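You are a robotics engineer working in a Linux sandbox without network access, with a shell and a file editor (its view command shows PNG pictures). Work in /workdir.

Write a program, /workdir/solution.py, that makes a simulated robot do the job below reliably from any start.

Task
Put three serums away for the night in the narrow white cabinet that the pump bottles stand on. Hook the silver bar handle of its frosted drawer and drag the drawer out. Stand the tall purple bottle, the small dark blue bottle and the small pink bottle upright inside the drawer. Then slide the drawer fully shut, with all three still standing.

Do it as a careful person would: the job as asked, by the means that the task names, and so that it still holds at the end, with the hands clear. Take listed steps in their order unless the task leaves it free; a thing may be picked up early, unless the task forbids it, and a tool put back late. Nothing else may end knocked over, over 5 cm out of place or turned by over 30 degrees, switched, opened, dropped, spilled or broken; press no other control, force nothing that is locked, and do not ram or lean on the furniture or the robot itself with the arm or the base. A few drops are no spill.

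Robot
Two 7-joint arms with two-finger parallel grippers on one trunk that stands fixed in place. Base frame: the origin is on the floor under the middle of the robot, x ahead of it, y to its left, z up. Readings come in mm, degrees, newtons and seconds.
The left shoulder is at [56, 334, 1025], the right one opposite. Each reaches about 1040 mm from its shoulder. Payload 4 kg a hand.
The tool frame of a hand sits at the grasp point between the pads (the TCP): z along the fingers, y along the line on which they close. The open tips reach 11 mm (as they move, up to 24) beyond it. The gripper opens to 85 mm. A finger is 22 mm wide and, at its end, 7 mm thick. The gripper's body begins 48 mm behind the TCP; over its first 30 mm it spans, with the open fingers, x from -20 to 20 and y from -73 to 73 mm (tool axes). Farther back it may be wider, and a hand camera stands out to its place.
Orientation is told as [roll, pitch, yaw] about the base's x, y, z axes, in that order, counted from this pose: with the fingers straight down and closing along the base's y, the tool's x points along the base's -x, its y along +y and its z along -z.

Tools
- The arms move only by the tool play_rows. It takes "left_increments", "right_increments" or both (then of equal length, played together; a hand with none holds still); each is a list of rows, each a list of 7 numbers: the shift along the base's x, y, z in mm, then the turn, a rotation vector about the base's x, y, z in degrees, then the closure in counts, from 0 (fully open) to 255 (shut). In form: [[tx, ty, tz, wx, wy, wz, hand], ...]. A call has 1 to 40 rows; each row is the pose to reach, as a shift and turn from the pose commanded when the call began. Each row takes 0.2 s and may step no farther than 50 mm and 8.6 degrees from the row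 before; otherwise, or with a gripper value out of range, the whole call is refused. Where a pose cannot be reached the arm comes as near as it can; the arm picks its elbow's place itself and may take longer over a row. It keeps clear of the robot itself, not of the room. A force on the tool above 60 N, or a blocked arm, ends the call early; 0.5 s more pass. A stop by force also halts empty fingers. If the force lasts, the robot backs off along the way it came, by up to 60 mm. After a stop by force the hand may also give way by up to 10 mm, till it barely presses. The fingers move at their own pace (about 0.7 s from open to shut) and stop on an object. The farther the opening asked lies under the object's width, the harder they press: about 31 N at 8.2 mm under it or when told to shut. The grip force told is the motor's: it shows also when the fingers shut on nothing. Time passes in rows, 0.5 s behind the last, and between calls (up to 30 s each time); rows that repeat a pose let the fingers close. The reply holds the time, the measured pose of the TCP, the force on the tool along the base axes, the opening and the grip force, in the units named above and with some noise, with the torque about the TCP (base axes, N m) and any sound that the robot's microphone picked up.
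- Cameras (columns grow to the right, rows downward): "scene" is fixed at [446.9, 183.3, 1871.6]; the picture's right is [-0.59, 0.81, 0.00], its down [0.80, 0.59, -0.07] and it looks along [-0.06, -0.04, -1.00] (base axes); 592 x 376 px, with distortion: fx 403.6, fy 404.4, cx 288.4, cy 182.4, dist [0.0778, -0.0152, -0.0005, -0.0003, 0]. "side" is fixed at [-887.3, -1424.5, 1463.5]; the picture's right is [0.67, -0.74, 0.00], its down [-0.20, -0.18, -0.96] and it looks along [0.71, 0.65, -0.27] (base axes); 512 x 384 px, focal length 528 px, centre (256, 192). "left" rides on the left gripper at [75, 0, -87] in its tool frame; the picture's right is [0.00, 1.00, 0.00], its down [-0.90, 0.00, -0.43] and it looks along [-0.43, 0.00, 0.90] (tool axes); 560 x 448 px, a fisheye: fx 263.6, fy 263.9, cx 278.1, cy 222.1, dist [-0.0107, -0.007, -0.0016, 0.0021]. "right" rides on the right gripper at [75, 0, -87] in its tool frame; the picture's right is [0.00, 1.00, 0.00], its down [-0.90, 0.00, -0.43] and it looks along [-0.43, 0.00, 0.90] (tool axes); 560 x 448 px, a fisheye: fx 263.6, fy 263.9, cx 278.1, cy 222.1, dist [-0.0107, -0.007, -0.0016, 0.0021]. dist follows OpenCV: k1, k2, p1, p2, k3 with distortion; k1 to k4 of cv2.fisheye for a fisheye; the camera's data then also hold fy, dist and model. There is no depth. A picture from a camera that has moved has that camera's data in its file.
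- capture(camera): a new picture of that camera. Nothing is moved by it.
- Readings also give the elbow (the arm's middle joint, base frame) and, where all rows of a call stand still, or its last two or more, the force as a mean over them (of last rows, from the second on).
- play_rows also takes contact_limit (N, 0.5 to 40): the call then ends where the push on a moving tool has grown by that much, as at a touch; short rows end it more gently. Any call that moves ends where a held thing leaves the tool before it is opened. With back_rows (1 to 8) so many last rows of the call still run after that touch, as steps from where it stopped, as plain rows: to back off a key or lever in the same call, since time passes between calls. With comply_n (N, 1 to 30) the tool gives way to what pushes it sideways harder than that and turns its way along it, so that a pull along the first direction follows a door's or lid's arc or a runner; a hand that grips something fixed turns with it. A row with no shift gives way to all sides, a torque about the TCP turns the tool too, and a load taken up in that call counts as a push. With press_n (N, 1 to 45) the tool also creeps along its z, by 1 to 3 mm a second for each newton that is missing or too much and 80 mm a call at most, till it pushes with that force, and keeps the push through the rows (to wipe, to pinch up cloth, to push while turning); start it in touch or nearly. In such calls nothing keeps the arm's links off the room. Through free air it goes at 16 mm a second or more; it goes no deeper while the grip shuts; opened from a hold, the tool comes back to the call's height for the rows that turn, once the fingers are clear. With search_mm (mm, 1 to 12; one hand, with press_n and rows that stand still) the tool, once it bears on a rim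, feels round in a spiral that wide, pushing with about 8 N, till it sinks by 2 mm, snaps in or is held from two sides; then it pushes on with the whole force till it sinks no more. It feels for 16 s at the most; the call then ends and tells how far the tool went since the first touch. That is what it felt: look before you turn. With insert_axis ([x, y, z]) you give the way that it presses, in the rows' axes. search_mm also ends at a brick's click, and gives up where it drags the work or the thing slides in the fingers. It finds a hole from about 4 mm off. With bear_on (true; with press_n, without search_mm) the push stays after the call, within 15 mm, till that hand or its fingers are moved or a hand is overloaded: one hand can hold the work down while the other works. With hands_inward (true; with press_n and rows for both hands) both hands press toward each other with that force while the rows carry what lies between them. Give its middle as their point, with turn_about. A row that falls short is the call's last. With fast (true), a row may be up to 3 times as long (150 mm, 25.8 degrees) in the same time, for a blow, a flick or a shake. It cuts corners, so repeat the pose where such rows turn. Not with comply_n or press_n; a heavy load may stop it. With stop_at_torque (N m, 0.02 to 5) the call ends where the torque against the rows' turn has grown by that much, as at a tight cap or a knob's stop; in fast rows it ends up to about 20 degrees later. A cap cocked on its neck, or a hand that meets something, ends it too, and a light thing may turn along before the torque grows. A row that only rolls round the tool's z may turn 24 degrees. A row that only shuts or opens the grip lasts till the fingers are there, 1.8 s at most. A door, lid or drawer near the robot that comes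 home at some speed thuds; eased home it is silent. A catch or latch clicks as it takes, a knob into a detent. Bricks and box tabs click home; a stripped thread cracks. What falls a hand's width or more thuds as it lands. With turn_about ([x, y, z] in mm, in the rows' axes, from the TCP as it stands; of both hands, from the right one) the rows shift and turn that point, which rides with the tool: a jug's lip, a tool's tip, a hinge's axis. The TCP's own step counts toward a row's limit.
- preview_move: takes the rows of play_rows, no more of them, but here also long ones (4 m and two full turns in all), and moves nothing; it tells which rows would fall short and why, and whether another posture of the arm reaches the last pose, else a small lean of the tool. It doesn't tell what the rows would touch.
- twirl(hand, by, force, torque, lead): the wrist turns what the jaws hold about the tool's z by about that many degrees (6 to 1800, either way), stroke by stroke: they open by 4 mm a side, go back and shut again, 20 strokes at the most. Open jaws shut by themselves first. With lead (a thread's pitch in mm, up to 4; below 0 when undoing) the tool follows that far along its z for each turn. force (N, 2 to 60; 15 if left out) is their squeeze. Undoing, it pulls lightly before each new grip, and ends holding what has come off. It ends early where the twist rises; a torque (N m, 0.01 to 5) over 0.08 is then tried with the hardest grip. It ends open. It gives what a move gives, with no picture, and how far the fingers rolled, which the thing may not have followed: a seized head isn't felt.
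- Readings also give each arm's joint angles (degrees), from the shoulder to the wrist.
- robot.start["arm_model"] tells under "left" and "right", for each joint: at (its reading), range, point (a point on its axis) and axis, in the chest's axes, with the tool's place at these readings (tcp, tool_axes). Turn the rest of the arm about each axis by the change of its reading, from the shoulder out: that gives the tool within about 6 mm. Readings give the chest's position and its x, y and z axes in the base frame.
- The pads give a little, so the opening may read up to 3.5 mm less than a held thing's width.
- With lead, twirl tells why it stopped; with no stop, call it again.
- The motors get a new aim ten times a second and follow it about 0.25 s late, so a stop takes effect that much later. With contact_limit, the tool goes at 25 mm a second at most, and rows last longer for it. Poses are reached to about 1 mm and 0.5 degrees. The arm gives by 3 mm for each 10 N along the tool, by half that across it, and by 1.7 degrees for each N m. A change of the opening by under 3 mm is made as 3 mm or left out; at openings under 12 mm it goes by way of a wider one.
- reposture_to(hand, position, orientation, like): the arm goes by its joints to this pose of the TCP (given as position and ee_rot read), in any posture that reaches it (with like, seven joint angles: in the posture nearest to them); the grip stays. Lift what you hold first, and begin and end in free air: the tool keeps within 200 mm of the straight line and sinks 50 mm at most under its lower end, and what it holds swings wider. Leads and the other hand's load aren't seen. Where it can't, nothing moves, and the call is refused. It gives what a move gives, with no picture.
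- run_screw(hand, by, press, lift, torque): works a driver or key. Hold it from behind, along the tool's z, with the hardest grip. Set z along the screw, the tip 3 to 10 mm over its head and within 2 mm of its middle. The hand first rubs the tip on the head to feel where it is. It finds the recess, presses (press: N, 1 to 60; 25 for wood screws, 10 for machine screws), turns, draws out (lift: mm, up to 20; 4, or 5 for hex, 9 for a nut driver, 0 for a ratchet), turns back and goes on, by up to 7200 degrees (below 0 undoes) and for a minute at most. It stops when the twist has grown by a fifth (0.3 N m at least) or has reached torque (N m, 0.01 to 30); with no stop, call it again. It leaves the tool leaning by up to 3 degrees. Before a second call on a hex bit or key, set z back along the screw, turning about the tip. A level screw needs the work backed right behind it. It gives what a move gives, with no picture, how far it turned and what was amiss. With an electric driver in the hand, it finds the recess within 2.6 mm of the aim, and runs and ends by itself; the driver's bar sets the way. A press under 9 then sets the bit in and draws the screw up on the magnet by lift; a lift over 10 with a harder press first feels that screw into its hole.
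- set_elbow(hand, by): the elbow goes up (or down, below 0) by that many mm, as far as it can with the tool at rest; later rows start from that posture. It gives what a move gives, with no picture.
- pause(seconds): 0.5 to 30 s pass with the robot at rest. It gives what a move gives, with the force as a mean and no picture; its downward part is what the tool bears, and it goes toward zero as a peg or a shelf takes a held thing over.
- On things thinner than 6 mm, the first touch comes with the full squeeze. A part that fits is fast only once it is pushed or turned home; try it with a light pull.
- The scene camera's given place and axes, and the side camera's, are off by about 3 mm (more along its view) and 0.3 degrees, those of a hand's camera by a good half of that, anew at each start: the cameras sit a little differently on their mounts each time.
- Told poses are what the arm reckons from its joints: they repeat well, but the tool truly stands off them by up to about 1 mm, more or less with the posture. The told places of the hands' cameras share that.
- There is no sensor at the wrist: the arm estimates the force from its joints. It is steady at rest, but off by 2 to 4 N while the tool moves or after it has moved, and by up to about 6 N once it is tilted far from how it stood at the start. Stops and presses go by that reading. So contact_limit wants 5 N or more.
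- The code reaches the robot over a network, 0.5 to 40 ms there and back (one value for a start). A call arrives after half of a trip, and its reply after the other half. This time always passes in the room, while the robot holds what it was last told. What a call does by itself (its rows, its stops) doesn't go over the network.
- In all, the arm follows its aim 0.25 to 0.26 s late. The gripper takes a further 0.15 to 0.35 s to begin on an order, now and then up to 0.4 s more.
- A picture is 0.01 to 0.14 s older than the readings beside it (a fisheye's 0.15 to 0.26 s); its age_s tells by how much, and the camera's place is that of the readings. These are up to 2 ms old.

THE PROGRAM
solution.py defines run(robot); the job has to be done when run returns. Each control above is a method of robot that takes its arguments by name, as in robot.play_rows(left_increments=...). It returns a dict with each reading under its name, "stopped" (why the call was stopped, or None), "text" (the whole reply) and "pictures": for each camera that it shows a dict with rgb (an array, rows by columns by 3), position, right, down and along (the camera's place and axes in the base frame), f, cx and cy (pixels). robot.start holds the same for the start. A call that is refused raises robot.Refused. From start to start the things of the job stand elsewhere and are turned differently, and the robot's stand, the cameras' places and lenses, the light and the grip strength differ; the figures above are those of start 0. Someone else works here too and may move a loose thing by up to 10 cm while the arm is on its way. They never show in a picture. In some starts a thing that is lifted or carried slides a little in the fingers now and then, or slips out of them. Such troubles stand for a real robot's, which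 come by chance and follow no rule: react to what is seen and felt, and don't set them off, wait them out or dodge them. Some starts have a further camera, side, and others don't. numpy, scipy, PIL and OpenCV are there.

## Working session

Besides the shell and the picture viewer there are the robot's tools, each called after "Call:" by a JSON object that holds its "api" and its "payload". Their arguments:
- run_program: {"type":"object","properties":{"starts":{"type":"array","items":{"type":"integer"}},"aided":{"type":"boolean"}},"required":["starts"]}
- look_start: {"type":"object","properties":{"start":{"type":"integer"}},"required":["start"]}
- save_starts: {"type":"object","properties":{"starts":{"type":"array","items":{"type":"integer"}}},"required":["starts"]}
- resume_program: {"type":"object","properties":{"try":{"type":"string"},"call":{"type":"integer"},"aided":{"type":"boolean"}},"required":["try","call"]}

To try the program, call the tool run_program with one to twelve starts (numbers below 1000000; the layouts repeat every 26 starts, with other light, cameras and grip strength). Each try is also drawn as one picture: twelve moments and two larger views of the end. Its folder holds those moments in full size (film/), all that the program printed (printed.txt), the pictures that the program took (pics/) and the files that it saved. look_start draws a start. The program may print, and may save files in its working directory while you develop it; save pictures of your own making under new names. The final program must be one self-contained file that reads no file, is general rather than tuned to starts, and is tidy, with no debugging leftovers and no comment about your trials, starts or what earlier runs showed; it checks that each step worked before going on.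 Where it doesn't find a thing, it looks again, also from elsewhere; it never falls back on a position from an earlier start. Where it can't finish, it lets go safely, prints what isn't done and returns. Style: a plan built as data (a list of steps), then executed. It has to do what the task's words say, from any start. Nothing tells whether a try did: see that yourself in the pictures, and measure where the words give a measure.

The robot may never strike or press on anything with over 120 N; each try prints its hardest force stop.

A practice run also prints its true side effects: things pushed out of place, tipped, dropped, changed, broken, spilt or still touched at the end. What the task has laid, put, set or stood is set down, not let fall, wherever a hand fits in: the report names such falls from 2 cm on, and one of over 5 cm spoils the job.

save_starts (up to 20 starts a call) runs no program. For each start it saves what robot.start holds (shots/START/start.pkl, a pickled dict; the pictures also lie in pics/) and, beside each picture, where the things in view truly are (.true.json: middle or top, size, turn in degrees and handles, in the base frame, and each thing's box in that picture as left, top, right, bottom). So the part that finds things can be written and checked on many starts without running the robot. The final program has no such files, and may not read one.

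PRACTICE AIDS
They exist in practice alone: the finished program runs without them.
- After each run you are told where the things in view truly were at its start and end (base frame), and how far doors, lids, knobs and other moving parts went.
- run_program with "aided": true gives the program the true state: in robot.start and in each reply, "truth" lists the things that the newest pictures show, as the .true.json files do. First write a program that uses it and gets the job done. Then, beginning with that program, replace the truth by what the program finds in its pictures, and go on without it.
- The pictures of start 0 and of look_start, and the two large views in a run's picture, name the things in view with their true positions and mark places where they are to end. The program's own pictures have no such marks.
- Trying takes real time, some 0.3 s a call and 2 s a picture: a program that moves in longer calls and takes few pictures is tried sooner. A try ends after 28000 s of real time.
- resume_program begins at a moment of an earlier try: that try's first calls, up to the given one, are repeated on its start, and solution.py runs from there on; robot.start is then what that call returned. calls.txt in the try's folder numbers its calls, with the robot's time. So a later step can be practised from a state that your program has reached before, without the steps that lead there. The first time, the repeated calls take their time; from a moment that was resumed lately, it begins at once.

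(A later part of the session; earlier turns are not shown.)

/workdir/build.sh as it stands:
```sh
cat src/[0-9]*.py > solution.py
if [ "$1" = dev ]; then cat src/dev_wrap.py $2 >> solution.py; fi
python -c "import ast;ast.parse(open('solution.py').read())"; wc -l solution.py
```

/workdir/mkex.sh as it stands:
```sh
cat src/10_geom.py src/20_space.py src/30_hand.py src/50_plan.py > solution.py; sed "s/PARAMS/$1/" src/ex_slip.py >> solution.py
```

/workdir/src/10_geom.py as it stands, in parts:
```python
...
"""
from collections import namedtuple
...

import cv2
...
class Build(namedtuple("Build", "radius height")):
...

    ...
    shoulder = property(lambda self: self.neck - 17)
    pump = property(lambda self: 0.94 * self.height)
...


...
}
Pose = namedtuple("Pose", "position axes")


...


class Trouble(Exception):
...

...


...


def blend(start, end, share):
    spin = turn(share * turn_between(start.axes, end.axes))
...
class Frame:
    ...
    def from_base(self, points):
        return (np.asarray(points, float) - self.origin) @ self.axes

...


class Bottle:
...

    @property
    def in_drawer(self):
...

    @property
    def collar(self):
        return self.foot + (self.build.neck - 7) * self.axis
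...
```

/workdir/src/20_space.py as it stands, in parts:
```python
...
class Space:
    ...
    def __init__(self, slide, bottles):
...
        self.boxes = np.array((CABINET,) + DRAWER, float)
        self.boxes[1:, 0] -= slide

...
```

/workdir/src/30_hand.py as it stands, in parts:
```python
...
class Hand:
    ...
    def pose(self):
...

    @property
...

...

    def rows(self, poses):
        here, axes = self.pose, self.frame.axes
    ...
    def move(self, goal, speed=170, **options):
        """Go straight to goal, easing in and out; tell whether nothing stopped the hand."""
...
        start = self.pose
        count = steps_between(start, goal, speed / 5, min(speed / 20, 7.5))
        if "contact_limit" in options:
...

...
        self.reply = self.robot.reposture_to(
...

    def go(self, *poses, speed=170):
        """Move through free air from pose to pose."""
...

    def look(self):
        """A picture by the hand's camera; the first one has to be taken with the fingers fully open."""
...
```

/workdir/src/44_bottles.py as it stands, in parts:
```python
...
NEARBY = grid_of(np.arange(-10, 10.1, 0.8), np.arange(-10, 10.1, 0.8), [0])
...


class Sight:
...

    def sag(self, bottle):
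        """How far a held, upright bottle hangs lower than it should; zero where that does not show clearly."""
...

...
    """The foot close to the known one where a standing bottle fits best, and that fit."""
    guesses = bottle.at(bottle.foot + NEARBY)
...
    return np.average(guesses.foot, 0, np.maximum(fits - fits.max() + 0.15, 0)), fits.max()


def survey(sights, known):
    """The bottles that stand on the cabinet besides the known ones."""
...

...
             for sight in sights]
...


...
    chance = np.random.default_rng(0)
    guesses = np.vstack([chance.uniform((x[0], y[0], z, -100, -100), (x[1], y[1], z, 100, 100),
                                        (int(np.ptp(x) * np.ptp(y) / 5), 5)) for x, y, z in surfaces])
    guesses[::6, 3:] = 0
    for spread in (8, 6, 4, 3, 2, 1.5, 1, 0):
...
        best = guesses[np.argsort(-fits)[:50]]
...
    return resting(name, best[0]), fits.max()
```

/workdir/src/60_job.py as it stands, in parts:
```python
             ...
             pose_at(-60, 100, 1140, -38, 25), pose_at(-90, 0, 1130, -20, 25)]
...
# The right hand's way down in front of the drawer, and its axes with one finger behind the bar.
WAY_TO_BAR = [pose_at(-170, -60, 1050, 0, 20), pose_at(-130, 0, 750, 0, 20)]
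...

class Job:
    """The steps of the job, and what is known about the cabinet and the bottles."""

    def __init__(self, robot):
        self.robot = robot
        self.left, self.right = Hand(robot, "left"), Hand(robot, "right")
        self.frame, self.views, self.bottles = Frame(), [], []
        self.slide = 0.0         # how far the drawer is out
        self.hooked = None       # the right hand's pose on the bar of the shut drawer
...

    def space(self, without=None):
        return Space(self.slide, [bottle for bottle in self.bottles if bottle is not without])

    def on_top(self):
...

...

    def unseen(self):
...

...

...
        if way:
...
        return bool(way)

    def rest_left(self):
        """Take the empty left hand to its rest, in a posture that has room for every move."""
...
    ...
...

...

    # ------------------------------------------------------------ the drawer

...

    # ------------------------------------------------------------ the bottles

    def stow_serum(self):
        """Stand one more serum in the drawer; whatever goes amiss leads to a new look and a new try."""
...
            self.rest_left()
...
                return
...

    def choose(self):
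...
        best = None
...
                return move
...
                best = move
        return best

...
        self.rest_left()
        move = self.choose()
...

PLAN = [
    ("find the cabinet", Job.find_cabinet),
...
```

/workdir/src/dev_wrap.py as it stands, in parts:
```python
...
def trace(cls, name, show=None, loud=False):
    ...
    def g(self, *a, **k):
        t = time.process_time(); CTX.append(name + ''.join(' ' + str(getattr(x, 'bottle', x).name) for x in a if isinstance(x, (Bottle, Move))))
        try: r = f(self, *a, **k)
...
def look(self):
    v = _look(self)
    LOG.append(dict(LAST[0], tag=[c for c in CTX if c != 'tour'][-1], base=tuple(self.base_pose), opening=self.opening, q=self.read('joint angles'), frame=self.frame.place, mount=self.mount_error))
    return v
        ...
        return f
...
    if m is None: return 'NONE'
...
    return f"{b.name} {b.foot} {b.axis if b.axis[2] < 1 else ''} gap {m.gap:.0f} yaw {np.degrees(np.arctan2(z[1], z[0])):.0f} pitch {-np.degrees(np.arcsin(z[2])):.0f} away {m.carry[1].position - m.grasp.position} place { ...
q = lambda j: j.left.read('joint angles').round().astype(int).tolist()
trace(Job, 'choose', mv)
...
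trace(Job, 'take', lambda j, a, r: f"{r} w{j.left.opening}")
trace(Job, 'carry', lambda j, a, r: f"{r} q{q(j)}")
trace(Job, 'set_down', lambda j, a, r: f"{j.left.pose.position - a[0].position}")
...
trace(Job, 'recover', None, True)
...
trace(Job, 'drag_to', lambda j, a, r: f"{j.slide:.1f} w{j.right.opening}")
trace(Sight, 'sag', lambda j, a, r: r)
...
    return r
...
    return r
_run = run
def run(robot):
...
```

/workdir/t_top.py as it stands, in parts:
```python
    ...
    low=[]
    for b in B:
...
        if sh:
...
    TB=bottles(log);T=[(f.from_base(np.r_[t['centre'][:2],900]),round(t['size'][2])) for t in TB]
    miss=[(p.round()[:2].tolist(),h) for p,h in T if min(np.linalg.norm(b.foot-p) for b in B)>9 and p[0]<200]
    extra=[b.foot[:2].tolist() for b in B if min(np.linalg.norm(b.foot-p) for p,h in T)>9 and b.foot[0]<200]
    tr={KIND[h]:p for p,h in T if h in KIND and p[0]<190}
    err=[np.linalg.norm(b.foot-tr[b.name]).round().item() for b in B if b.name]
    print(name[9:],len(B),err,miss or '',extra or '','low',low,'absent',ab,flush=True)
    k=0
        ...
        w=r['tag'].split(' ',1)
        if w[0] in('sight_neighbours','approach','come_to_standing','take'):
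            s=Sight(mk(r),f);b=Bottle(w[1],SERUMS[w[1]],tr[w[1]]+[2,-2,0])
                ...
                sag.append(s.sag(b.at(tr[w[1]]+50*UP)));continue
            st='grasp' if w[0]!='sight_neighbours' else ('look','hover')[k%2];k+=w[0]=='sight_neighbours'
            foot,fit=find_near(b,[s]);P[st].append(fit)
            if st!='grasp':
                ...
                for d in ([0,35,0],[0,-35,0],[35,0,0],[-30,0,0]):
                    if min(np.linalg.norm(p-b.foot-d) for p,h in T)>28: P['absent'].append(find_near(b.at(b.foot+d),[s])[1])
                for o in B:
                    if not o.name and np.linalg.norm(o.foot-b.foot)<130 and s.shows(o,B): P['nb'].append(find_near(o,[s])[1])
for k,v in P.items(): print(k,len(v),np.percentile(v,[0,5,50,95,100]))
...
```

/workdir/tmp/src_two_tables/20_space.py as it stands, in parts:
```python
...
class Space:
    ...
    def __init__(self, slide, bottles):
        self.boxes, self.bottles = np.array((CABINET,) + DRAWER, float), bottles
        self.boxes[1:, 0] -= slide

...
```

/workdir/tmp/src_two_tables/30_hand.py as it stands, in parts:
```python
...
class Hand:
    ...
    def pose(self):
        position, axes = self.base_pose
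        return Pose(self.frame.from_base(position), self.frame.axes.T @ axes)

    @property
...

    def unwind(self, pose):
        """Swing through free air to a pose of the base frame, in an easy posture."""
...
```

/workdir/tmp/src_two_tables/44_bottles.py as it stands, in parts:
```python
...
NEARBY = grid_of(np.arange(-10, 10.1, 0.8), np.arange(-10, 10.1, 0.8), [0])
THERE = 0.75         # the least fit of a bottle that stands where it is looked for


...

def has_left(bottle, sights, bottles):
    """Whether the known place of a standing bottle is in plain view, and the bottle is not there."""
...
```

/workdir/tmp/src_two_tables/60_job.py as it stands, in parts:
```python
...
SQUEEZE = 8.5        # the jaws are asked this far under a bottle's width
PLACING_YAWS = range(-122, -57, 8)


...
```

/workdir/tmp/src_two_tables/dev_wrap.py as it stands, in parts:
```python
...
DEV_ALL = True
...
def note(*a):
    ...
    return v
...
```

```bash
cd /workdir && python - <<'E'
from ed import sub
# ---- geometry
sub('10_geom.py','''    pump = property(lambda self: 0.94 * self.height)
''','''    pump = property(lambda self: 0.94 * self.height)
    opening = property(lambda self: 2 * self.radius + 16)   # of the fingers that come to it
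''')
sub('10_geom.py','''Pose = namedtuple("Pose", "position axes")

''','''Pose = namedtuple("Pose", "position axes")


class Swing(Pose):
    """A pose in free air that the arm is to reach by its joints, in an easy posture."""

''')
sub('10_geom.py','''def blend(''','''def at_level(pose, z):
    return Pose(np.r_[pose.position[:2], z], pose.axes)


def raised(pose, z):
    """The pose at a level of z or more."""
    return at_level(pose, max(pose.position[2], z))


def blend(''')
sub('10_geom.py','''        return (np.asarray(points, float) - self.origin) @ self.axes
''','''        return (np.asarray(points, float) - self.origin) @ self.axes

    def pose_from_base(self, pose):
        return Pose(self.from_base(pose.position), self.axes.T @ pose.axes)
''')
sub('10_geom.py','''    @property
    def collar(self):''','''    @property
    def in_drawer(self):
        return self.foot[2] < TOP_Z - 50

    @property
    def collar(self):''')
# ---- hand
sub('30_hand.py','''        position, axes = self.base_pose
        return Pose(self.frame.from_base(position), self.frame.axes.T @ axes)
''','''        return self.frame.pose_from_base(self.base_pose)
''')
sub('30_hand.py','''        start = self.pose
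        count''','''        if isinstance(goal, Swing):
            return self.swing(goal)
        start = self.pose
        count''')
s=open('src/30_hand.py').read()
a=s.index('    def unwind(');b=s.index('    def look(')
s=s[:a]+s[b:]
s=s.replace('''    def go(self''','''    def swing(self, goal):
        spin = Rotation.from_matrix(self.frame.axes @ goal.axes @ self.FINGERS_DOWN)
        self.reply = self.robot.reposture_to(
            hand=self.side, position=self.frame.to_base(goal.position).tolist(),
            orientation=spin.as_euler("xyz", degrees=True).tolist(), like=self.EASY_POSTURE)
        return not self.reply["stopped"]

    def go(self''')
open('src/30_hand.py','w').write(s)
# ---- finding
s=open('src/44_bottles.py').read()
a=s.index('    def find(');b=s.index('    def sag(')
s=s[:a]+s[b:]
a=s.index('def has_left');b=s.index('def survey')
s=s[:a]+'''def find_near(bottle, sights):
    """The foot close to the known one where a standing bottle fits best, and that fit."""
    guesses = bottle.at(bottle.foot + NEARBY)
    fits = np.mean([sight.head_fit(guesses) + sight.rim_fit(guesses)
                    + (0.6 * sight.body_fit(guesses) if bottle.name else 0) for sight in sights], 0)
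    return np.average(guesses.foot, 0, np.maximum(fits - fits.max() + 0.15, 0)), fits.max()


'''+s[b:]
a=s.index('def locate(')
s=s[:a]+'''def whole_fit(bottle, sights):
    """How well all parts of a serum show together, however it is tipped."""
    parts = [[fit(bottle) for fit in (sight.collar_fit, sight.body_fit, sight.pump_fit, sight.outline_fit)]
             for sight in sights]
    collar, body, pump, outline = np.maximum(np.mean(parts, 0), 0)
    return np.cbrt((collar + 0.005) * (body + 0.005) * (pump + 0.1)) * (1 + outline)


def locate(name, sights, surfaces, bottles):
    """Where a serum stands, leans or lies among bottles on some surfaces (x range, y range, z), and its fit."""
    collars = [other.collar for other in bottles if other.name != name] + [-UP]
    chance = np.random.default_rng(0)
    guesses = np.vstack([chance.uniform((x[0], y[0], z, -100, -100), (x[1], y[1], z, 100, 100),
                                        (int(np.ptp(x) * np.ptp(y) / 5), 5)) for x, y, z in surfaces])
    guesses[::6, 3:] = 0
    for spread in (8, 6, 4, 3, 2, 1.5, 1, 0):
        bottle = resting(name, guesses)
        odds = (cdist(bottle.collar, collars).min(-1) > 24) * np.where(bottle.axis[:, 2] == 1, 1.1, 1)
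        fits = odds * whole_fit(bottle, sights)
        best = guesses[np.argsort(-fits)[:50]]
        steps = chance.normal(0, spread, (1500, 5)) * [1, 1, 0, 1, 1]
        guesses = np.vstack([best, np.repeat(best, 30, 0) + steps])
    return resting(name, best[0]), fits.max()
'''
s=s.replace('''THERE = 0.75         # the least fit of a bottle that stands where it is looked for
''','''THERE = 0.7          # the least fit of a bottle that stands where it is looked for
FOUND = 0.4          # the least whole fit of a serum that is searched for
''')
open('src/44_bottles.py','w').write(s)
E
cat > src/50_plan.py <<'E'


# ---------------------------------------------------------------- choosing grasps and ways

# How the fingers hold a bottle: how high on it, how steeply, and how far beyond the TCP its axis lies.
Hold = namedtuple("Hold", "height pitch lead")
# A place to stand a bottle at, with the yaws of the hand that suit it and what speaks against it.
Place = namedtuple("Place", "cost foot yaws")
# All poses of the hand from a first look at a bottle to setting it down, and the room that they leave.
Move = namedtuple("Move", "bottle gap look hover grasp carry place")
LIFT = 50                                      # a bottle first rises by this much
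TURNING_POINT = np.array([-280, 290, 1330])    # with the wrist here, the hand has room to turn any way


def heading(pose):
    return unit(pose.axes[:, 2] * [1, 1, 0])


def grasp_of(bottle, hold, yaw):
    axes = bottle.axes @ aim(yaw, hold.pitch)
    return Pose(bottle.foot + hold.height * bottle.axis - hold.lead * axes[:, 2], axes)


def carried(move, pose):
    """The bottle of a move, as it is when the hand has taken it to pose."""
    spin = pose.axes @ move.grasp.axes.T
    foot = pose.position + spin @ (move.bottle.foot - move.grasp.position)
    return move.bottle.at(foot, spin @ move.bottle.axis)


def best_place(hand, space, bottle, hold, places):
    """The roomiest pose to stand a held bottle at one of places, as (merit, gap, pose)."""
    build = bottle.build
    skin, best = hand_points(build.opening), (-np.inf, 0, None)
    for cost, foot, yaws in sorted(places, key=lambda place: place.cost):
        around = space.gap(tube_points([20, build.height], build.radius), Pose(foot, np.eye(3)), False)
        for yaw in yaws:
            pose = grasp_of(bottle.at(foot), hold, yaw)
            if min(around, 17) - cost > best[0] and hand.reaches(pose):
                gap = min(around, space.gap(skin, pose))
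                merit = min(gap, 17) - cost - 0.02 * abs(yaw - np.mean(yaws))
                if gap > 5 and merit > best[0]:
                    best = (merit, gap, pose)
    return best


def side_grasps(hand, space, bottle, hold):
    """Grasps of a bottle that stands on the top, as (cost, gap, pose)."""
    skin, toward = hand_points(bottle.build.opening), bottle.foot - hand.shoulder
    for aside in range(-60, 61, 4):
        pose = grasp_of(bottle, hold, np.degrees(np.arctan2(toward[1], toward[0])) + aside)
        lifted = shifted(pose, LIFT * UP)
        gap = space.gap(skin, pose) if hand.reaches(lifted) else 0
        if gap > 3:
            strain = max(hand.stretch(lifted) - 680, 0)
            yield 0.04 * abs(aside) + 0.08 * strain + 0.15 * abs(hold.pitch - 36), gap, pose


def way_down(hand, space, bottle, grasp, gap):
    """A pose to look from and a pose clear above the bottle, from which the open hand comes to the grasp."""
    skin = hand_points(bottle.build.opening)
    above = at_level(grasp, bottle.foot[2] + bottle.build.height + 45)
    for back in (0, 30, 60, 100, 150):
        hover = shifted(above, -back * heading(grasp))
        if hand.reaches(hover) and space.gap_along(skin, [hover, grasp]) > min(gap, 12) - 2:
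            looks = [shifted(above, UP * up - max(back + 20, 80) * heading(grasp)) for up in (10, 45, 80)]
            return max(looks, key=lambda look: min(space.gap_along(skin, [look, hover]), 20)), hover
    return None


def carrying_gap(space, bottle, grasp, way):
    return min(space.gap_along(hand_points(2 * bottle.build.radius), way),
               space.gap_along(held_points(bottle, grasp), way, False))


def way_across(hand, space, bottle, grasp, place, gap):
    """The lowest roomy way that carries a bottle from grasp to above place."""
    best = (-np.inf, None)
    for rise in (LIFT + 10, 110, 165, 230):
        for back in (0, 50, 110, 190):
            away = shifted(grasp, UP * rise - back * heading(grasp))
            way = [shifted(grasp, LIFT * UP), away, at_level(place, away.position[2])]
            if all(hand.reaches(pose) for pose in way):
                near, far = (carrying_gap(space, bottle, grasp, part) for part in (way[:2], way[1:]))
                merit = min(near - min(gap, 14), far - 20, 0) - 0.01 * rise - 0.002 * back
                if min(near, far) > 3 and merit > best[0]:
                    best = (merit, way)
        if best[0] > -0.01 * rise - 1:
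            break
    return best[1]


def plan_move(hand, space, bottle, places):
    """The roomiest way to take a bottle off the top, just under its cap, and stand it at one of places."""
    choices = []
    for pitch in (40, 35, 30, 25, 20):
        hold = Hold(bottle.build.shoulder + 1, pitch, 6)
        grasps = list(side_grasps(hand, space, bottle, hold))
        _, room, place = best_place(hand, space, bottle, hold, places if grasps else [])
        choices += [(min(gap, 24) + min(room, 14) - cost, gap, room, grasp, place)
                    for cost, gap, grasp in grasps if place]
    for _, gap, room, grasp, place in sorted(choices, key=lambda choice: -choice[0])[:8]:
        down = way_down(hand, space, bottle, grasp, gap)
        carry = down and way_across(hand, space, bottle, grasp, place, gap)
        if carry and hand.can_follow([*down, grasp, *carry, place]):
            return Move(bottle, min(gap, room), *down, grasp, carry, place)
    return None


def turning_pose(hand, axes):
    return Pose(TURNING_POINT + hand.WRIST_BACK * axes[:, 2], axes)


def way_out(hand, space, bottle, grasp, place):
    """The roomiest way to draw a fallen bottle out, turn it upright and bring it above place, and its gap."""
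    skin, start = hand_points(bottle.build.opening), turning_pose(hand, grasp.axes)
    around = Space(space.slide, space.bottles + [bottle])
    turning = [start, Swing(*turning_pose(hand, place.axes))]
    if np.linalg.norm(turn_between(grasp.axes, place.axes)) < 60:
        turning = []
    best = (0, None)
    for lean, rise in product((UP, -grasp.axes[:, 2], bottle.axis, unit(hand.shoulder - grasp.position)), (130, 220)):
        out = unit(2 * UP + lean)
        hover = shifted(grasp, rise * out)
        way = [hover, *turning, raised(shifted(place, 90 * UP), ([hover] + turning)[-1].position[2])]
        if all(hand.reaches(pose) for pose in way) and around.gap_along(skin, [hover, grasp]) > 1:
            gap = min(around.gap_along(skin, [start, hover]), carrying_gap(space, bottle, grasp, way) - 5,
                      space.gap_along(skin, [hover, shifted(grasp, 8 * out)]), 12) - 0.1 * (1 - out[2])
            if gap > best[0]:
                best = (gap, [shifted(grasp, LIFT * out)] + way)
    return best


def plan_rescue(hand, space, bottle, places):
    """The roomiest way to take up a bottle as it has fallen, and stand it at one of places."""
    skin, around = hand_points(bottle.build.opening), Space(space.slide, space.bottles + [bottle])
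    choices = []
    for share, pitch in product((0.25, 0.42, 0.58, 0.75), range(0, 41, 10)):
        hold = Hold(share * bottle.build.height, pitch, 6 if bottle.axis[2] > 0.5 else 14)
        grasps = [pose for pose in (grasp_of(bottle, hold, yaw) for yaw in range(0, 360, 8))
                  if pose.axes[2, 2] < 0.01 and hand.reaches(pose) and around.gap(skin, pose) > 1]
        merit, _, place = best_place(hand, space, bottle, hold, places if grasps else [])
        for grasp in grasps if place else []:
            cost = 8 * abs(share - 0.5) + 0.02 * np.linalg.norm(turn_between(grasp.axes, place.axes))
            choices.append((min(space.gap(skin, shifted(grasp, 8 * UP)), 12) + 0.3 * merit - cost, grasp, place))
    for _, grasp, place in sorted(choices, key=lambda choice: -choice[0])[:25]:
        gap, way = way_out(hand, space, bottle, grasp, place)
        if gap > 1:
            return Move(bottle, gap, Swing(*turning_pose(hand, grasp.axes)), way[1], grasp, way, place)
    return None


def way_to(hand, space, goal):
    """Poses that take the empty hand to goal, over whatever stands between."""
    start, skin = hand.pose, hand_points(85)
    need = min(space.gap(skin, start) - 2, space.gap(skin, goal) - 2, 25)
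    for level in (0, 960, 1060, 1120, 1180, 1240):
        way = [at_level(pose, level) for pose in (start, goal) if pose.position[2] < level] + [goal]
        if space.gap_along(skin, [start] + way) >= max(need, 1) and hand.can_follow(way):
            return way
    return None
E
python - <<'E'
from ed import sub
sub('10_geom.py','from collections import namedtuple\n','from collections import namedtuple\nfrom itertools import product\n')
sub('20_space.py','''        self.boxes, self.bottles = np.array((CABINET,) + DRAWER, float), bottles
''','''        self.slide, self.bottles = slide, bottles
        self.boxes = np.array((CABINET,) + DRAWER, float)
''')
sub('30_hand.py','''    def rows(self''','''    def reaches(self, pose):
        return 330 < self.stretch(pose) < self.REACH

    def rows(self''')
s=open('src/60_job.py').read()
head=s[:s.index('class Job:')]
drawer=s[s.index('    # ------------------------------------------------------------ the drawer'):s.index('    # ------------------------------------------------------------ the bottles')]
tail=s[s.index('PLAN = ['):]
head=head.replace('''# The right hand's way''','''# Poses from which the left hand looks into the drawer, told as if that were shut.
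DRAWER_TOUR = [pose_at(165, 130, 880, -104, 25), pose_at(135, 120, 930, -90, 45), pose_at(75, -50, 930, -50, 45)]
# The right hand's way''').replace('PLACING_YAWS = range(-122, -57, 8)\n','')
open('src/60_job.py','w').write(head+'''class Job:
    """The steps of the job, and what is known about the cabinet and the bottles."""

    def __init__(self, robot):
        self.robot = robot
        self.left, self.right = Hand(robot, "left"), Hand(robot, "right")
        self.frame, self.views, self.bottles = Frame(), [], []
        self.slide = 0.0         # how far the drawer is out
        self.hooked = None       # the right hand's pose on the bar of the shut drawer
        self.held = None         # the move whose bottle is in the left hand
        self.stowed = set()      # the serums that were set down in the drawer and stand there

    def space(self, without=None):
        return Space(self.slide, [bottle for bottle in self.bottles if bottle is not without])

    def on_top(self):
        return [bottle for bottle in self.bottles if bottle.stands_on(TOP_Z)]

    def serum(self, name):
        return next((bottle for bottle in self.bottles if bottle.name == name), None)

    def unseen(self):
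        return [name for name in SERUMS if not self.serum(name)]

    def note(self, name, bottle):
        """Replace what is known about a serum; None tells that its place is not known."""
        self.bottles = [other for other in self.bottles if other.name != name] + [bottle] * bool(bottle)

    def travel(self, goal):
        """Take the empty left hand to goal, if there is a clear way."""
        way = way_to(self.left, self.space(), goal)
        if way:
            self.left.go(*way)
        return bool(way)

    def rest_left(self):
        """Take the empty left hand to its rest, in a posture that has room for every move."""
        rest = self.frame.pose_from_base(RESTS["left"])
        if not self.travel(rest):
            self.left.go(raised(self.left.pose, rest.position[2]))
        self.left.go(Swing(*rest))

    # ------------------------------------------------------------ looking round

    def find_cabinet(self):
        hands = (self.left, self.right)
        for hand in hands:
            x, y, _ = hand.pose.position
            hand.closure = 0
            hand.go(Pose(np.array([x, np.copysign(max(abs(y), 250), y), 1250]), hand.pose.axes))
        for glance in GLANCES:
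            for hand in hands:
                hand.go(Swing(RESTS[hand.side].position, turn(UP * glance) @ RESTS[hand.side].axes))
            self.views = [hand.look() for hand in hands]
            views = self.views + [View(self.robot.capture(camera="scene")["pictures"]["scene"])]
            frame, agreeing = max((fit_cabinet(views, frame) for frame in locate_top(views)), key=lambda fit: fit[1])
            if agreeing > 150:
                self.frame = self.left.frame = self.right.frame = frame
                return
        raise Trouble("the cabinet is not in sight")

    def find_bottles(self):
        for hand in (self.left, self.right):
            for pose in FIRST_TOUR[hand.side]:
                hand.go(pose)
                self.views.append(hand.look())
        frame, agreeing = fit_cabinet(self.views, self.frame)
        if agreeing < 200:
            raise Trouble("what was taken for the cabinet does not have its outline")
        self.frame = self.left.frame = self.right.frame = frame
        self.update_top(self.views)
        self.right.go(WAY_TO_BAR[0])
        if self.unseen():
            self.look_on_top(self.views)
        self.rest_left()
        if len(self.unseen()) > 1:
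            raise Trouble(f"not in sight: {', '.join(self.unseen())}")

    def tour(self, poses):
        """Pictures from those poses that the left hand can get to."""
        self.left.grip(85)
        views = [self.left.look() for pose in poses if self.travel(pose)]
        return views if len(views) > 1 else views + [self.left.look()]

    def update_top(self, views):
        """Forget the bottles that have left their places on the top, and add those that are new there."""
        sights = [Sight(view, self.frame) for view in views]

        def find(bottle):
            showing = [sight for sight in sights if sight.shows(bottle, self.on_top())]
            return find_near(bottle, showing) if showing else (bottle.foot, THERE)

        self.bottles = [bottle for bottle in self.bottles
                        if bottle.in_drawer or bottle.stands_on(TOP_Z) and find(bottle)[1] >= THERE]
        self.bottles += survey(sights, self.on_top())
        for name in self.unseen():
            name_serum(name, sights, self.on_top())
        for bottle in self.on_top():
            foot, fit = find(bottle)
            if fit >= THERE:
                bottle.foot = foot
        for name in self.unseen():
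            found, fit = locate(name, sights, [(*CABINET[:2], TOP_Z)], self.bottles)
            self.note(name, found if fit > FOUND else None)

    def look_on_top(self, views=()):
        self.rest_left()
        self.update_top([*views, *self.tour([self.left.pose] + LEFT_TOUR)])

    def look_in_drawer(self, lost=()):
        """See whether the serums in the drawer still stand, and whether lost ones have fallen in."""
        out = np.array([-self.slide, 0, 0])
        floor = grid_of(np.arange(62, 225, 6), np.arange(-112, 113, 6), [FLOOR_Z]) + out
        sights = [Sight(view, self.frame, floor) for view in self.tour([shifted(pose, out) for pose in DRAWER_TOUR])]
        surfaces = [(np.add(xs, out[0]), (-125, 125), z) for xs, z in (((50, 260), FLOOR_Z), ((220, 340), CARTONS_Z))]
        for name in [bottle.name for bottle in self.bottles if bottle.in_drawer] + list(lost):
            known = self.serum(name)
            found, fit = locate(name, sights, surfaces, self.bottles)
            if name in self.stowed:
                if 1.3 * whole_fit(known.at(known.foot + NEARBY), sights).max() > max(fit, FOUND):
                    continue
                if fit < FOUND or not found.stands_on(FLOOR_Z):
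                    self.stowed.remove(name)
            if fit > FOUND or known and known.in_drawer:
                self.note(name, found if fit > FOUND else None)

'''+drawer+'''    # ------------------------------------------------------------ the bottles

    def stow_serum(self):
        """Stand one more serum in the drawer; whatever goes amiss leads to a new look and a new try."""
        wanted = len(self.stowed) + 1
        for _ in range(8):
            move = self.choose() or self.search()
            come_to = self.come_to_standing if move.bottle.stands_on(TOP_Z) else self.come_to_fallen
            move = come_to(move)
            if move and self.take(move) and self.carry(move):
                self.look_in_drawer()
            self.rest_left()
            if len(self.stowed) == wanted:
                return
        raise Trouble("no further serum came to stand in the drawer")

    def choose(self):
        """A fallen serum, or the first that can be moved with room to spare, or else the one with most room."""
        slots = [Place(4 * abs(index - len(self.stowed)) + 0.1 * np.linalg.norm(step),
                       step + (x - self.slide, y, FLOOR_Z), range(-122, -57, 8))
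                 for index, (x, y) in enumerate(SLOTS) for step in grid_of([0, -10, 10], [0, -10, 10], [0])]
        ledge = [Place(25, foot, range(-70, 1, 10)) for foot in grid_of([45], np.arange(-120, 141, 20), [TOP_Z])]
        waiting = [self.serum(name) for name in SERUMS if self.serum(name) and name not in self.stowed]
        best = None
        for bottle in sorted(waiting, key=lambda bottle: bottle.stands_on(TOP_Z)):
            standing = bottle.stands_on(TOP_Z)
            plan, places = (plan_move, slots) if standing else (plan_rescue, slots + ledge)
            move = plan(self.left, self.space(bottle), bottle, places)
            if move and (move.gap >= 8 or not standing):
                return move
            if move and (best is None or move.gap > best.gap):
                best = move
        return best

    def search(self):
        """Look everywhere anew for a serum that can be moved."""
        self.look_on_top()
        self.look_in_drawer(self.unseen())
        self.rest_left()
        move = self.choose()
        if not move:
            left_over = [f"the {name} bottle is {'out of the fingers reach' if self.serum(name) else 'not in sight'}"
                         for name in SERUMS if name not in self.stowed]
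            raise Trouble(", ".join(left_over))
        return move

    def come_to_standing(self, move):
        """Bring the open fingers round a bottle on the top, led by the camera; give the move as it then is."""
        hand, bottle = self.left, move.bottle
        hand.closure = hand.closure_for(bottle.build.opening)
        if not self.travel(move.look):
            raise Trouble(f"there is no clear way to the {bottle.name} bottle")
        for _ in range(2):
            before = bottle.foot
            if not self.sight_neighbours(bottle):
                return self.look_on_top()
            step = bottle.foot - before
            move = move._replace(hover=shifted(move.hover, step), grasp=shifted(move.grasp, step),
                                 carry=[shifted(pose, step) for pose in move.carry[:-1]] + move.carry[-1:])
            hand.go(move.hover)
        if self.space(bottle).gap_along(hand_points(bottle.build.opening), [move.hover, move.grasp]) < 1.5:
            return None
        if hand.move(move.grasp, 25, contact_limit=7):
            foot, fit = find_near(bottle, [Sight(hand.look(), self.frame)])
            if fit > 0.8 * THERE and np.linalg.norm(foot - bottle.foot) < 7:
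                return move
        hand.go(move.hover, speed=60)
        return self.look_on_top()

    def sight_neighbours(self, target):
        """Correct the places of the target and of the bottles near it; tell whether all are still there."""
        sight = Sight(self.left.look(), self.frame)
        for bottle in self.on_top():
            near = np.linalg.norm(bottle.foot - target.foot) < 130
            if bottle is target or near and sight.shows(bottle, self.on_top()):
                foot, fit = find_near(bottle, [sight])
                if fit < THERE:
                    return False
                if fit > 1.25 * THERE:
                    bottle.foot = foot
        return True

    def come_to_fallen(self, move):
        """Bring the open fingers round a fallen bottle; give the move if they got there."""
        hand = self.left
        hand.closure = hand.closure_for(move.bottle.build.opening)
        if not self.travel(turning_pose(hand, aim(-80, 45))):
            raise Trouble("the left hand has no room to turn")
        hand.go(move.look)
        if not hand.can_follow([move.hover, move.grasp]):
            raise Trouble(f"the arm cannot get to the fallen {move.bottle.name} bottle")
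        hand.go(move.hover)
        hand.move(move.grasp, 25, contact_limit=7)
        if np.linalg.norm(hand.pose.position - move.grasp.position) < 6:
            return move._replace(grasp=hand.pose)
        return self.recover(move, [move.hover])

    def holds(self, move):
        return abs(self.left.opening - 2 * move.bottle.build.radius + 1) < 3.5

    def take(self, move):
        """Grip and lift the bottle; if it then hangs too low over the top, stand it back."""
        hand, bottle = self.left, move.bottle
        hand.grip(2 * bottle.build.radius - SQUEEZE)
        self.held = move
        if not (self.holds(move) and hand.move(move.carry[0], 80) and self.holds(move)):
            return self.recover(move, [move.hover])
        if bottle.stands_on(TOP_Z):
            sag = Sight(hand.look(), self.frame).sag(carried(move, hand.pose))
            if not self.holds(move):
                return self.recover(move, [move.hover])
            if sag > 12:
                self.set_down(move.grasp)
                hand.go(shifted(move.hover, sag * UP), speed=80)
                return False
        return True

    def carry(self, move):
        """Take the lifted bottle over to its place and stand it there."""
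        hand, bottle = self.left, move.bottle
        for pose in (*move.carry[1:], shifted(move.place, 80 * UP)):
            if not (hand.move(pose, 110) and self.holds(move)):
                return self.recover(move, [shifted(hand.pose, 40 * UP)])
        if not self.set_down(move.place):
            return self.recover(move, [])
        hand.go(raised(shifted(hand.pose, 40 * UP), bottle.foot[2] + bottle.build.height + 60), speed=80)
        hand.go(raised(hand.pose, TOP_Z - 20))
        if bottle.in_drawer:
            self.stowed.add(bottle.name)
        return True

    def set_down(self, pose):
        """Lower the held bottle toward pose till it bears, and let it go; tell whether it was held till then."""
        hand, move, height = self.left, self.held, np.inf
        for _ in range(6):
            if hand.move(shifted(pose, -12 * UP), 20, contact_limit=6) or not self.holds(move):
                break
            level = hand.pose.position[2] - pose.position[2]
            if level < 4 or height - level < 2:
                break
            height = level
        kept = self.holds(move)
        move.bottle.foot, move.bottle.axis = carried(move, pose).foot, UP
        hand.grip(move.bottle.build.opening)
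        self.held = None
        return kept

    def recover(self, move, way_back):
        """After a miss or a slip, draw the hand back and see where the bottle is now."""
        hand, name = self.left, move.bottle.name
        if self.held and self.holds(move):
            raise Trouble(f"the left hand was {hand.reply['stopped']}")
        self.held = None
        hand.grip(move.bottle.build.opening)
        hand.go(*way_back, speed=60)
        hand.go(raised(hand.pose, TOP_Z + 30), speed=80)
        self.rest_left()
        self.look_in_drawer([] if move.bottle.in_drawer else [name])
        if not (self.serum(name) and self.serum(name).in_drawer):
            self.look_on_top()

    def let_go(self):
        """After trouble: set a held bottle down at the nearer end of its move, and free the bar."""
        hand, move = self.left, self.held
        if move and self.holds(move):
            pose = min(move.grasp, move.place, key=lambda end: np.linalg.norm((end.position - hand.pose.position)[:2]))
            hand.go(raised(pose, hand.pose.position[2]), speed=60)
            self.set_down(pose)
            hand.go(shifted(hand.pose, 130 * UP), speed=80)
        if self.hooked:
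            self.unhook_bar()


'''+tail)
s=open('src/dev_wrap.py').read()
s=s.replace('DEV_ALL = True\n','').replace("''.join(' ' + str(x.name) for x in a if isinstance(x, Bottle))","''.join(' ' + str(getattr(x, 'bottle', x).name) for x in a if isinstance(x, (Bottle, Move)))")
s=s.replace("tag=CTX[-1],","tag=[c for c in CTX if c != 'tour'][-1],")
a=s.index('def mv(');b=s.index('_run = run')
s=s[:a]+'''def mv(j, a, m):
    if m is None: return 'NONE'
    z = m.grasp.axes[:, 2]; b = m.bottle
    return f"{b.name} {b.foot} {b.axis if b.axis[2] < 1 else ''} gap {m.gap:.0f} yaw {np.degrees(np.arctan2(z[1], z[0])):.0f} pitch {-np.degrees(np.arcsin(z[2])):.0f} away {m.carry[1].position - m.grasp.position} place {m.place.position + [j.slide, 0, 0]} p{-np.degrees(np.arcsin(m.place.axes[2, 2])):.0f}"
q = lambda j: j.left.read('joint angles').round().astype(int).tolist()
trace(Job, 'choose', mv)
trace(Job, 'come_to_standing', lambda j, a, r: f"{bool(r)} q{q(j)}")
trace(Job, 'come_to_fallen', lambda j, a, r: f"{bool(r)} q{q(j)}", True)
trace(Job, 'take', lambda j, a, r: f"{r} w{j.left.opening}")
trace(Job, 'carry', lambda j, a, r: f"{r} q{q(j)}")
trace(Job, 'set_down', lambda j, a, r: f"{j.left.pose.position - a[0].position}")
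trace(Job, 'tour', lambda j, a, r: f"{len(r)} of {len(a[0])}" if len(r) != len(a[0]) else None)
trace(Job, 'look_in_drawer', lambda j, a, r: f"{sorted(j.stowed)}")
trace(Job, 'sight_neighbours', lambda j, a, r: None if r else r)
trace(Job, 'look_on_top', None, True)
trace(Job, 'recover', None, True)
trace(Job, 'update_top', lambda j, a, r: f"{len(a[0])} views {len(j.bottles)} bottles unseen {j.unseen()} frame {j.frame.place}")
trace(Job, 'drag_to', lambda j, a, r: f"{j.slide:.1f} w{j.right.opening}")
trace(Sight, 'sag', lambda j, a, r: r)
_find_near, _locate, _whole = find_near, locate, whole_fit
def find_near(b, s):
    r = _find_near(b, s)
    if (b.name and b.name in CTX[-1]) or (r[1] < THERE and (b.foot[0] < 220 or CTX[-1] != 'update_top')): note('   near', b.name or b.foot, r[0] - b.foot, '%.2f' % r[1])
    return r
def locate(n, s, *a):
    CTX.append('locate'); r = _locate(n, s, *a); CTX.pop()
    note('   locate', n, r[0].foot, 'tilt %.0f F %.2f' % (np.degrees(np.arccos(r[0].axis[2])), r[1])); return r
def whole_fit(b, s):
    r = _whole(b, s)
    if CTX[-1] != 'locate': note('   known', b.name, '%.2f' % r.max())
    return r
'''+s[b:]
open('src/dev_wrap.py','w').write(s)
E
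cat > src/ex_drop.py <<'E'

# ---- one emulated slip per run
_carry = Job.carry
def carry(self, move):
    hand = self.left
    if not hasattr(self, 'rng'):
        self.rng = np.random.default_rng(int(abs(self.robot.start['left_position'][0]) * 1000 + abs(self.robot.start['pictures']['scene']['position'][0]) * 77)); self.k = self.rng.integers(3); self.n = 0
    self.n += 1
    if self.n != self.k + 1: return _carry(self, move)
    way = [*move.carry, shifted(move.place, 60 * UP)]
    poses = []
    for a, b in zip(way, way[1:]):
        n = steps_between(a, b, 22, 5.5); poses += [blend(a, b, (i + 1) / n) for i in range(n)]
    i = int(self.rng.random() ** DROP_POWER * (len(poses) - 1))
    poses = poses[:i + 3][-40:]
    rows = hand.rows(poses); hand.closure = hand.closure_for(2 * move.bottle.build.radius + 6)
    for row in rows['left_increments'][max(len(poses) - 3, 0):]: row[6] = hand.closure
    hand.reply = self.robot.play_rows(**rows)
    print('drop', move.bottle.name, (carried(move, hand.pose).foot + [self.slide, 0, 0]).round()); note('DROP')
    self.held = None
    return self.recover(move, [shifted(hand.pose, 40 * UP)])
Job.carry = carry
DROP_POWER = 1
E
sh build.sh dev src/ex_drop.py
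python - <<'E'
s=open('t_top.py').read()
s=s.replace("foot,fit=s.find(b)","foot,fit=find_near(b,[s])").replace("s.find(b.at(b.foot+d))","find_near(b.at(b.foot+d),[s])").replace("s.find(o)","find_near(o,[s])")
s=s.replace("    TB=bottles(log)","""    low=[]
    for b in B:
        sh=[s for s in S if s.shows(b,B)]
        if sh:
            foot,fit=find_near(b,sh)
            if fit>=THERE: b.foot=foot
            else: low.append((b.foot[:2].round().tolist(),round(float(fit),2)))
    ab=[round(float(locate(n,S,[(*CABINET[:2],TOP_Z)],[Bottle(None,b.build,b.foot) for b in B])[1]),2) for n in SERUMS]
    TB=bottles(log)""").replace("*hue.values()","'low',low,'absent',ab").replace(".round() for b in B if b.name]",".round().item() for b in B if b.name]").replace("'sight_neighbours','approach','take'","'sight_neighbours','approach','come_to_standing','take'").replace("w[0]=='approach' else","w[0]!='sight_neighbours' else").replace("k+=w[0]!='approach'","k+=w[0]=='sight_neighbours'")
open('t_top.py','w').write(s)
E
export OMP_NUM_THREADS=1; (python t_top.py '018*' > tmp/a.txt & python t_top.py '019*' > tmp/b.txt; wait); cat tmp/a.txt tmp/b.txt | cut -c1-200
```

```text
1342 solution.py
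6 16 [1.0, 0.0, 1.0]   low [] absent [0.36, 0.37, 0.37]
9 14 [4.0, 4.0, 2.0]   low [] absent [0.3, 0.34, 0.3]
12 15 [1.0, 1.0, 1.0]   low [([351.0, 69.0], 0.67)] absent [0.32, 0.34, 0.35]
13 15 [2.0, 2.0, 2.0]   low [([357.0, -6.0], 0.67)] absent [0.33, 0.29, 0.24]
14 16 [2.0, 2.0, 1.0]   low [] absent [0.35, 0.33, 0.3]
15 14 [2.0, 1.0, 0.0]   low [] absent [0.27, 0.36, 0.29]
16 14 [3.0, 2.0, 3.0]   low [] absent [0.45, 0.32, 0.34]
23 14 [1.0, 1.0, 1.0]   low [] absent [0.27, 0.33, 0.28]
25 14 [3.0, 1.0, 1.0]   low [] absent [0.32, 0.29, 0.29]
32 14 [2.0, 2.0, 3.0]   low [] absent [0.37, 0.37, 0.36]
35 14 [1.0, 2.0, 2.0]   low [] absent [0.32, 0.39, 0.31]
38 15 [1.0, 0.0, 0.0]   low [] absent [0.29, 0.35, 0.34]
look 36 [0.86 1.05 1.57 1.99 2.04]
hover 36 [0.9  0.96 1.08 1.2  1.26]
grasp 36 [0.82 0.88 1.   1.68 1.69]
nb 42 [1.06 1.16 1.49 1.77 1.8 ]
absent 280 [-0.02  0.01  0.2   0.47  0.75]
err look [1.28 2.46 3.57]
err hover [1.16 2.03 2.83]
0 14 [1.0, 2.0, 1.0]   low [] absent [0.32, 0.3, 0.3]
1 14 [3.0, 2.0, 2.0]   low [] absent [0.3, 0.33, 0.32]
2 15 [2.0, 1.0, 1.0]   low [([405.0, -3.0], 0.52)] absent [0.31, 0.36, 0.26]
3 15 [1.0, 1.0, 2.0]   low [] absent [0.37, 0.36, 0.3]
4 14 [4.0, 3.0, 3.0]   low [] absent [0.34, 0.34, 0.31]
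5 16 [2.0, 1.0, 3.0]   low [] absent [0.41, 0.34, 0.21]
7 15 [3.0, 2.0, 2.0]   low [] absent [0.27, 0.31, 0.33]
8 15 [2.0, 2.0, 0.0]   low [] absent [0.4, 0.36, 0.24]
10 14 [2.0, 1.0, 2.0]   low [] absent [0.31, 0.32, 0.34]
11 16 [1.0, 2.0, 0.0]   low [] absent [0.34, 0.3, 0.33]
17 14 [1.0, 0.0, 1.0]   low [] absent [0.38, 0.29, 0.27]
18 15 [1.0, 1.0, 2.0]   low [] absent [0.4, 0.28, 0.32]
look 24 [1.24 1.26 1.63 1.91 1.94]
hover 24 [1.   1.   1.2  1.39 1.44]
grasp 24 [0.81 0.82 1.01 1.18 1.22]
nb 38 [1.12 1.27 1.55 1.75 1.85]
absent 188 [-0.02  0.02  0.18  0.52  0.69]
err look [1.05 3.42 3.68]
err hover [1.27 3.21 3.54]
```

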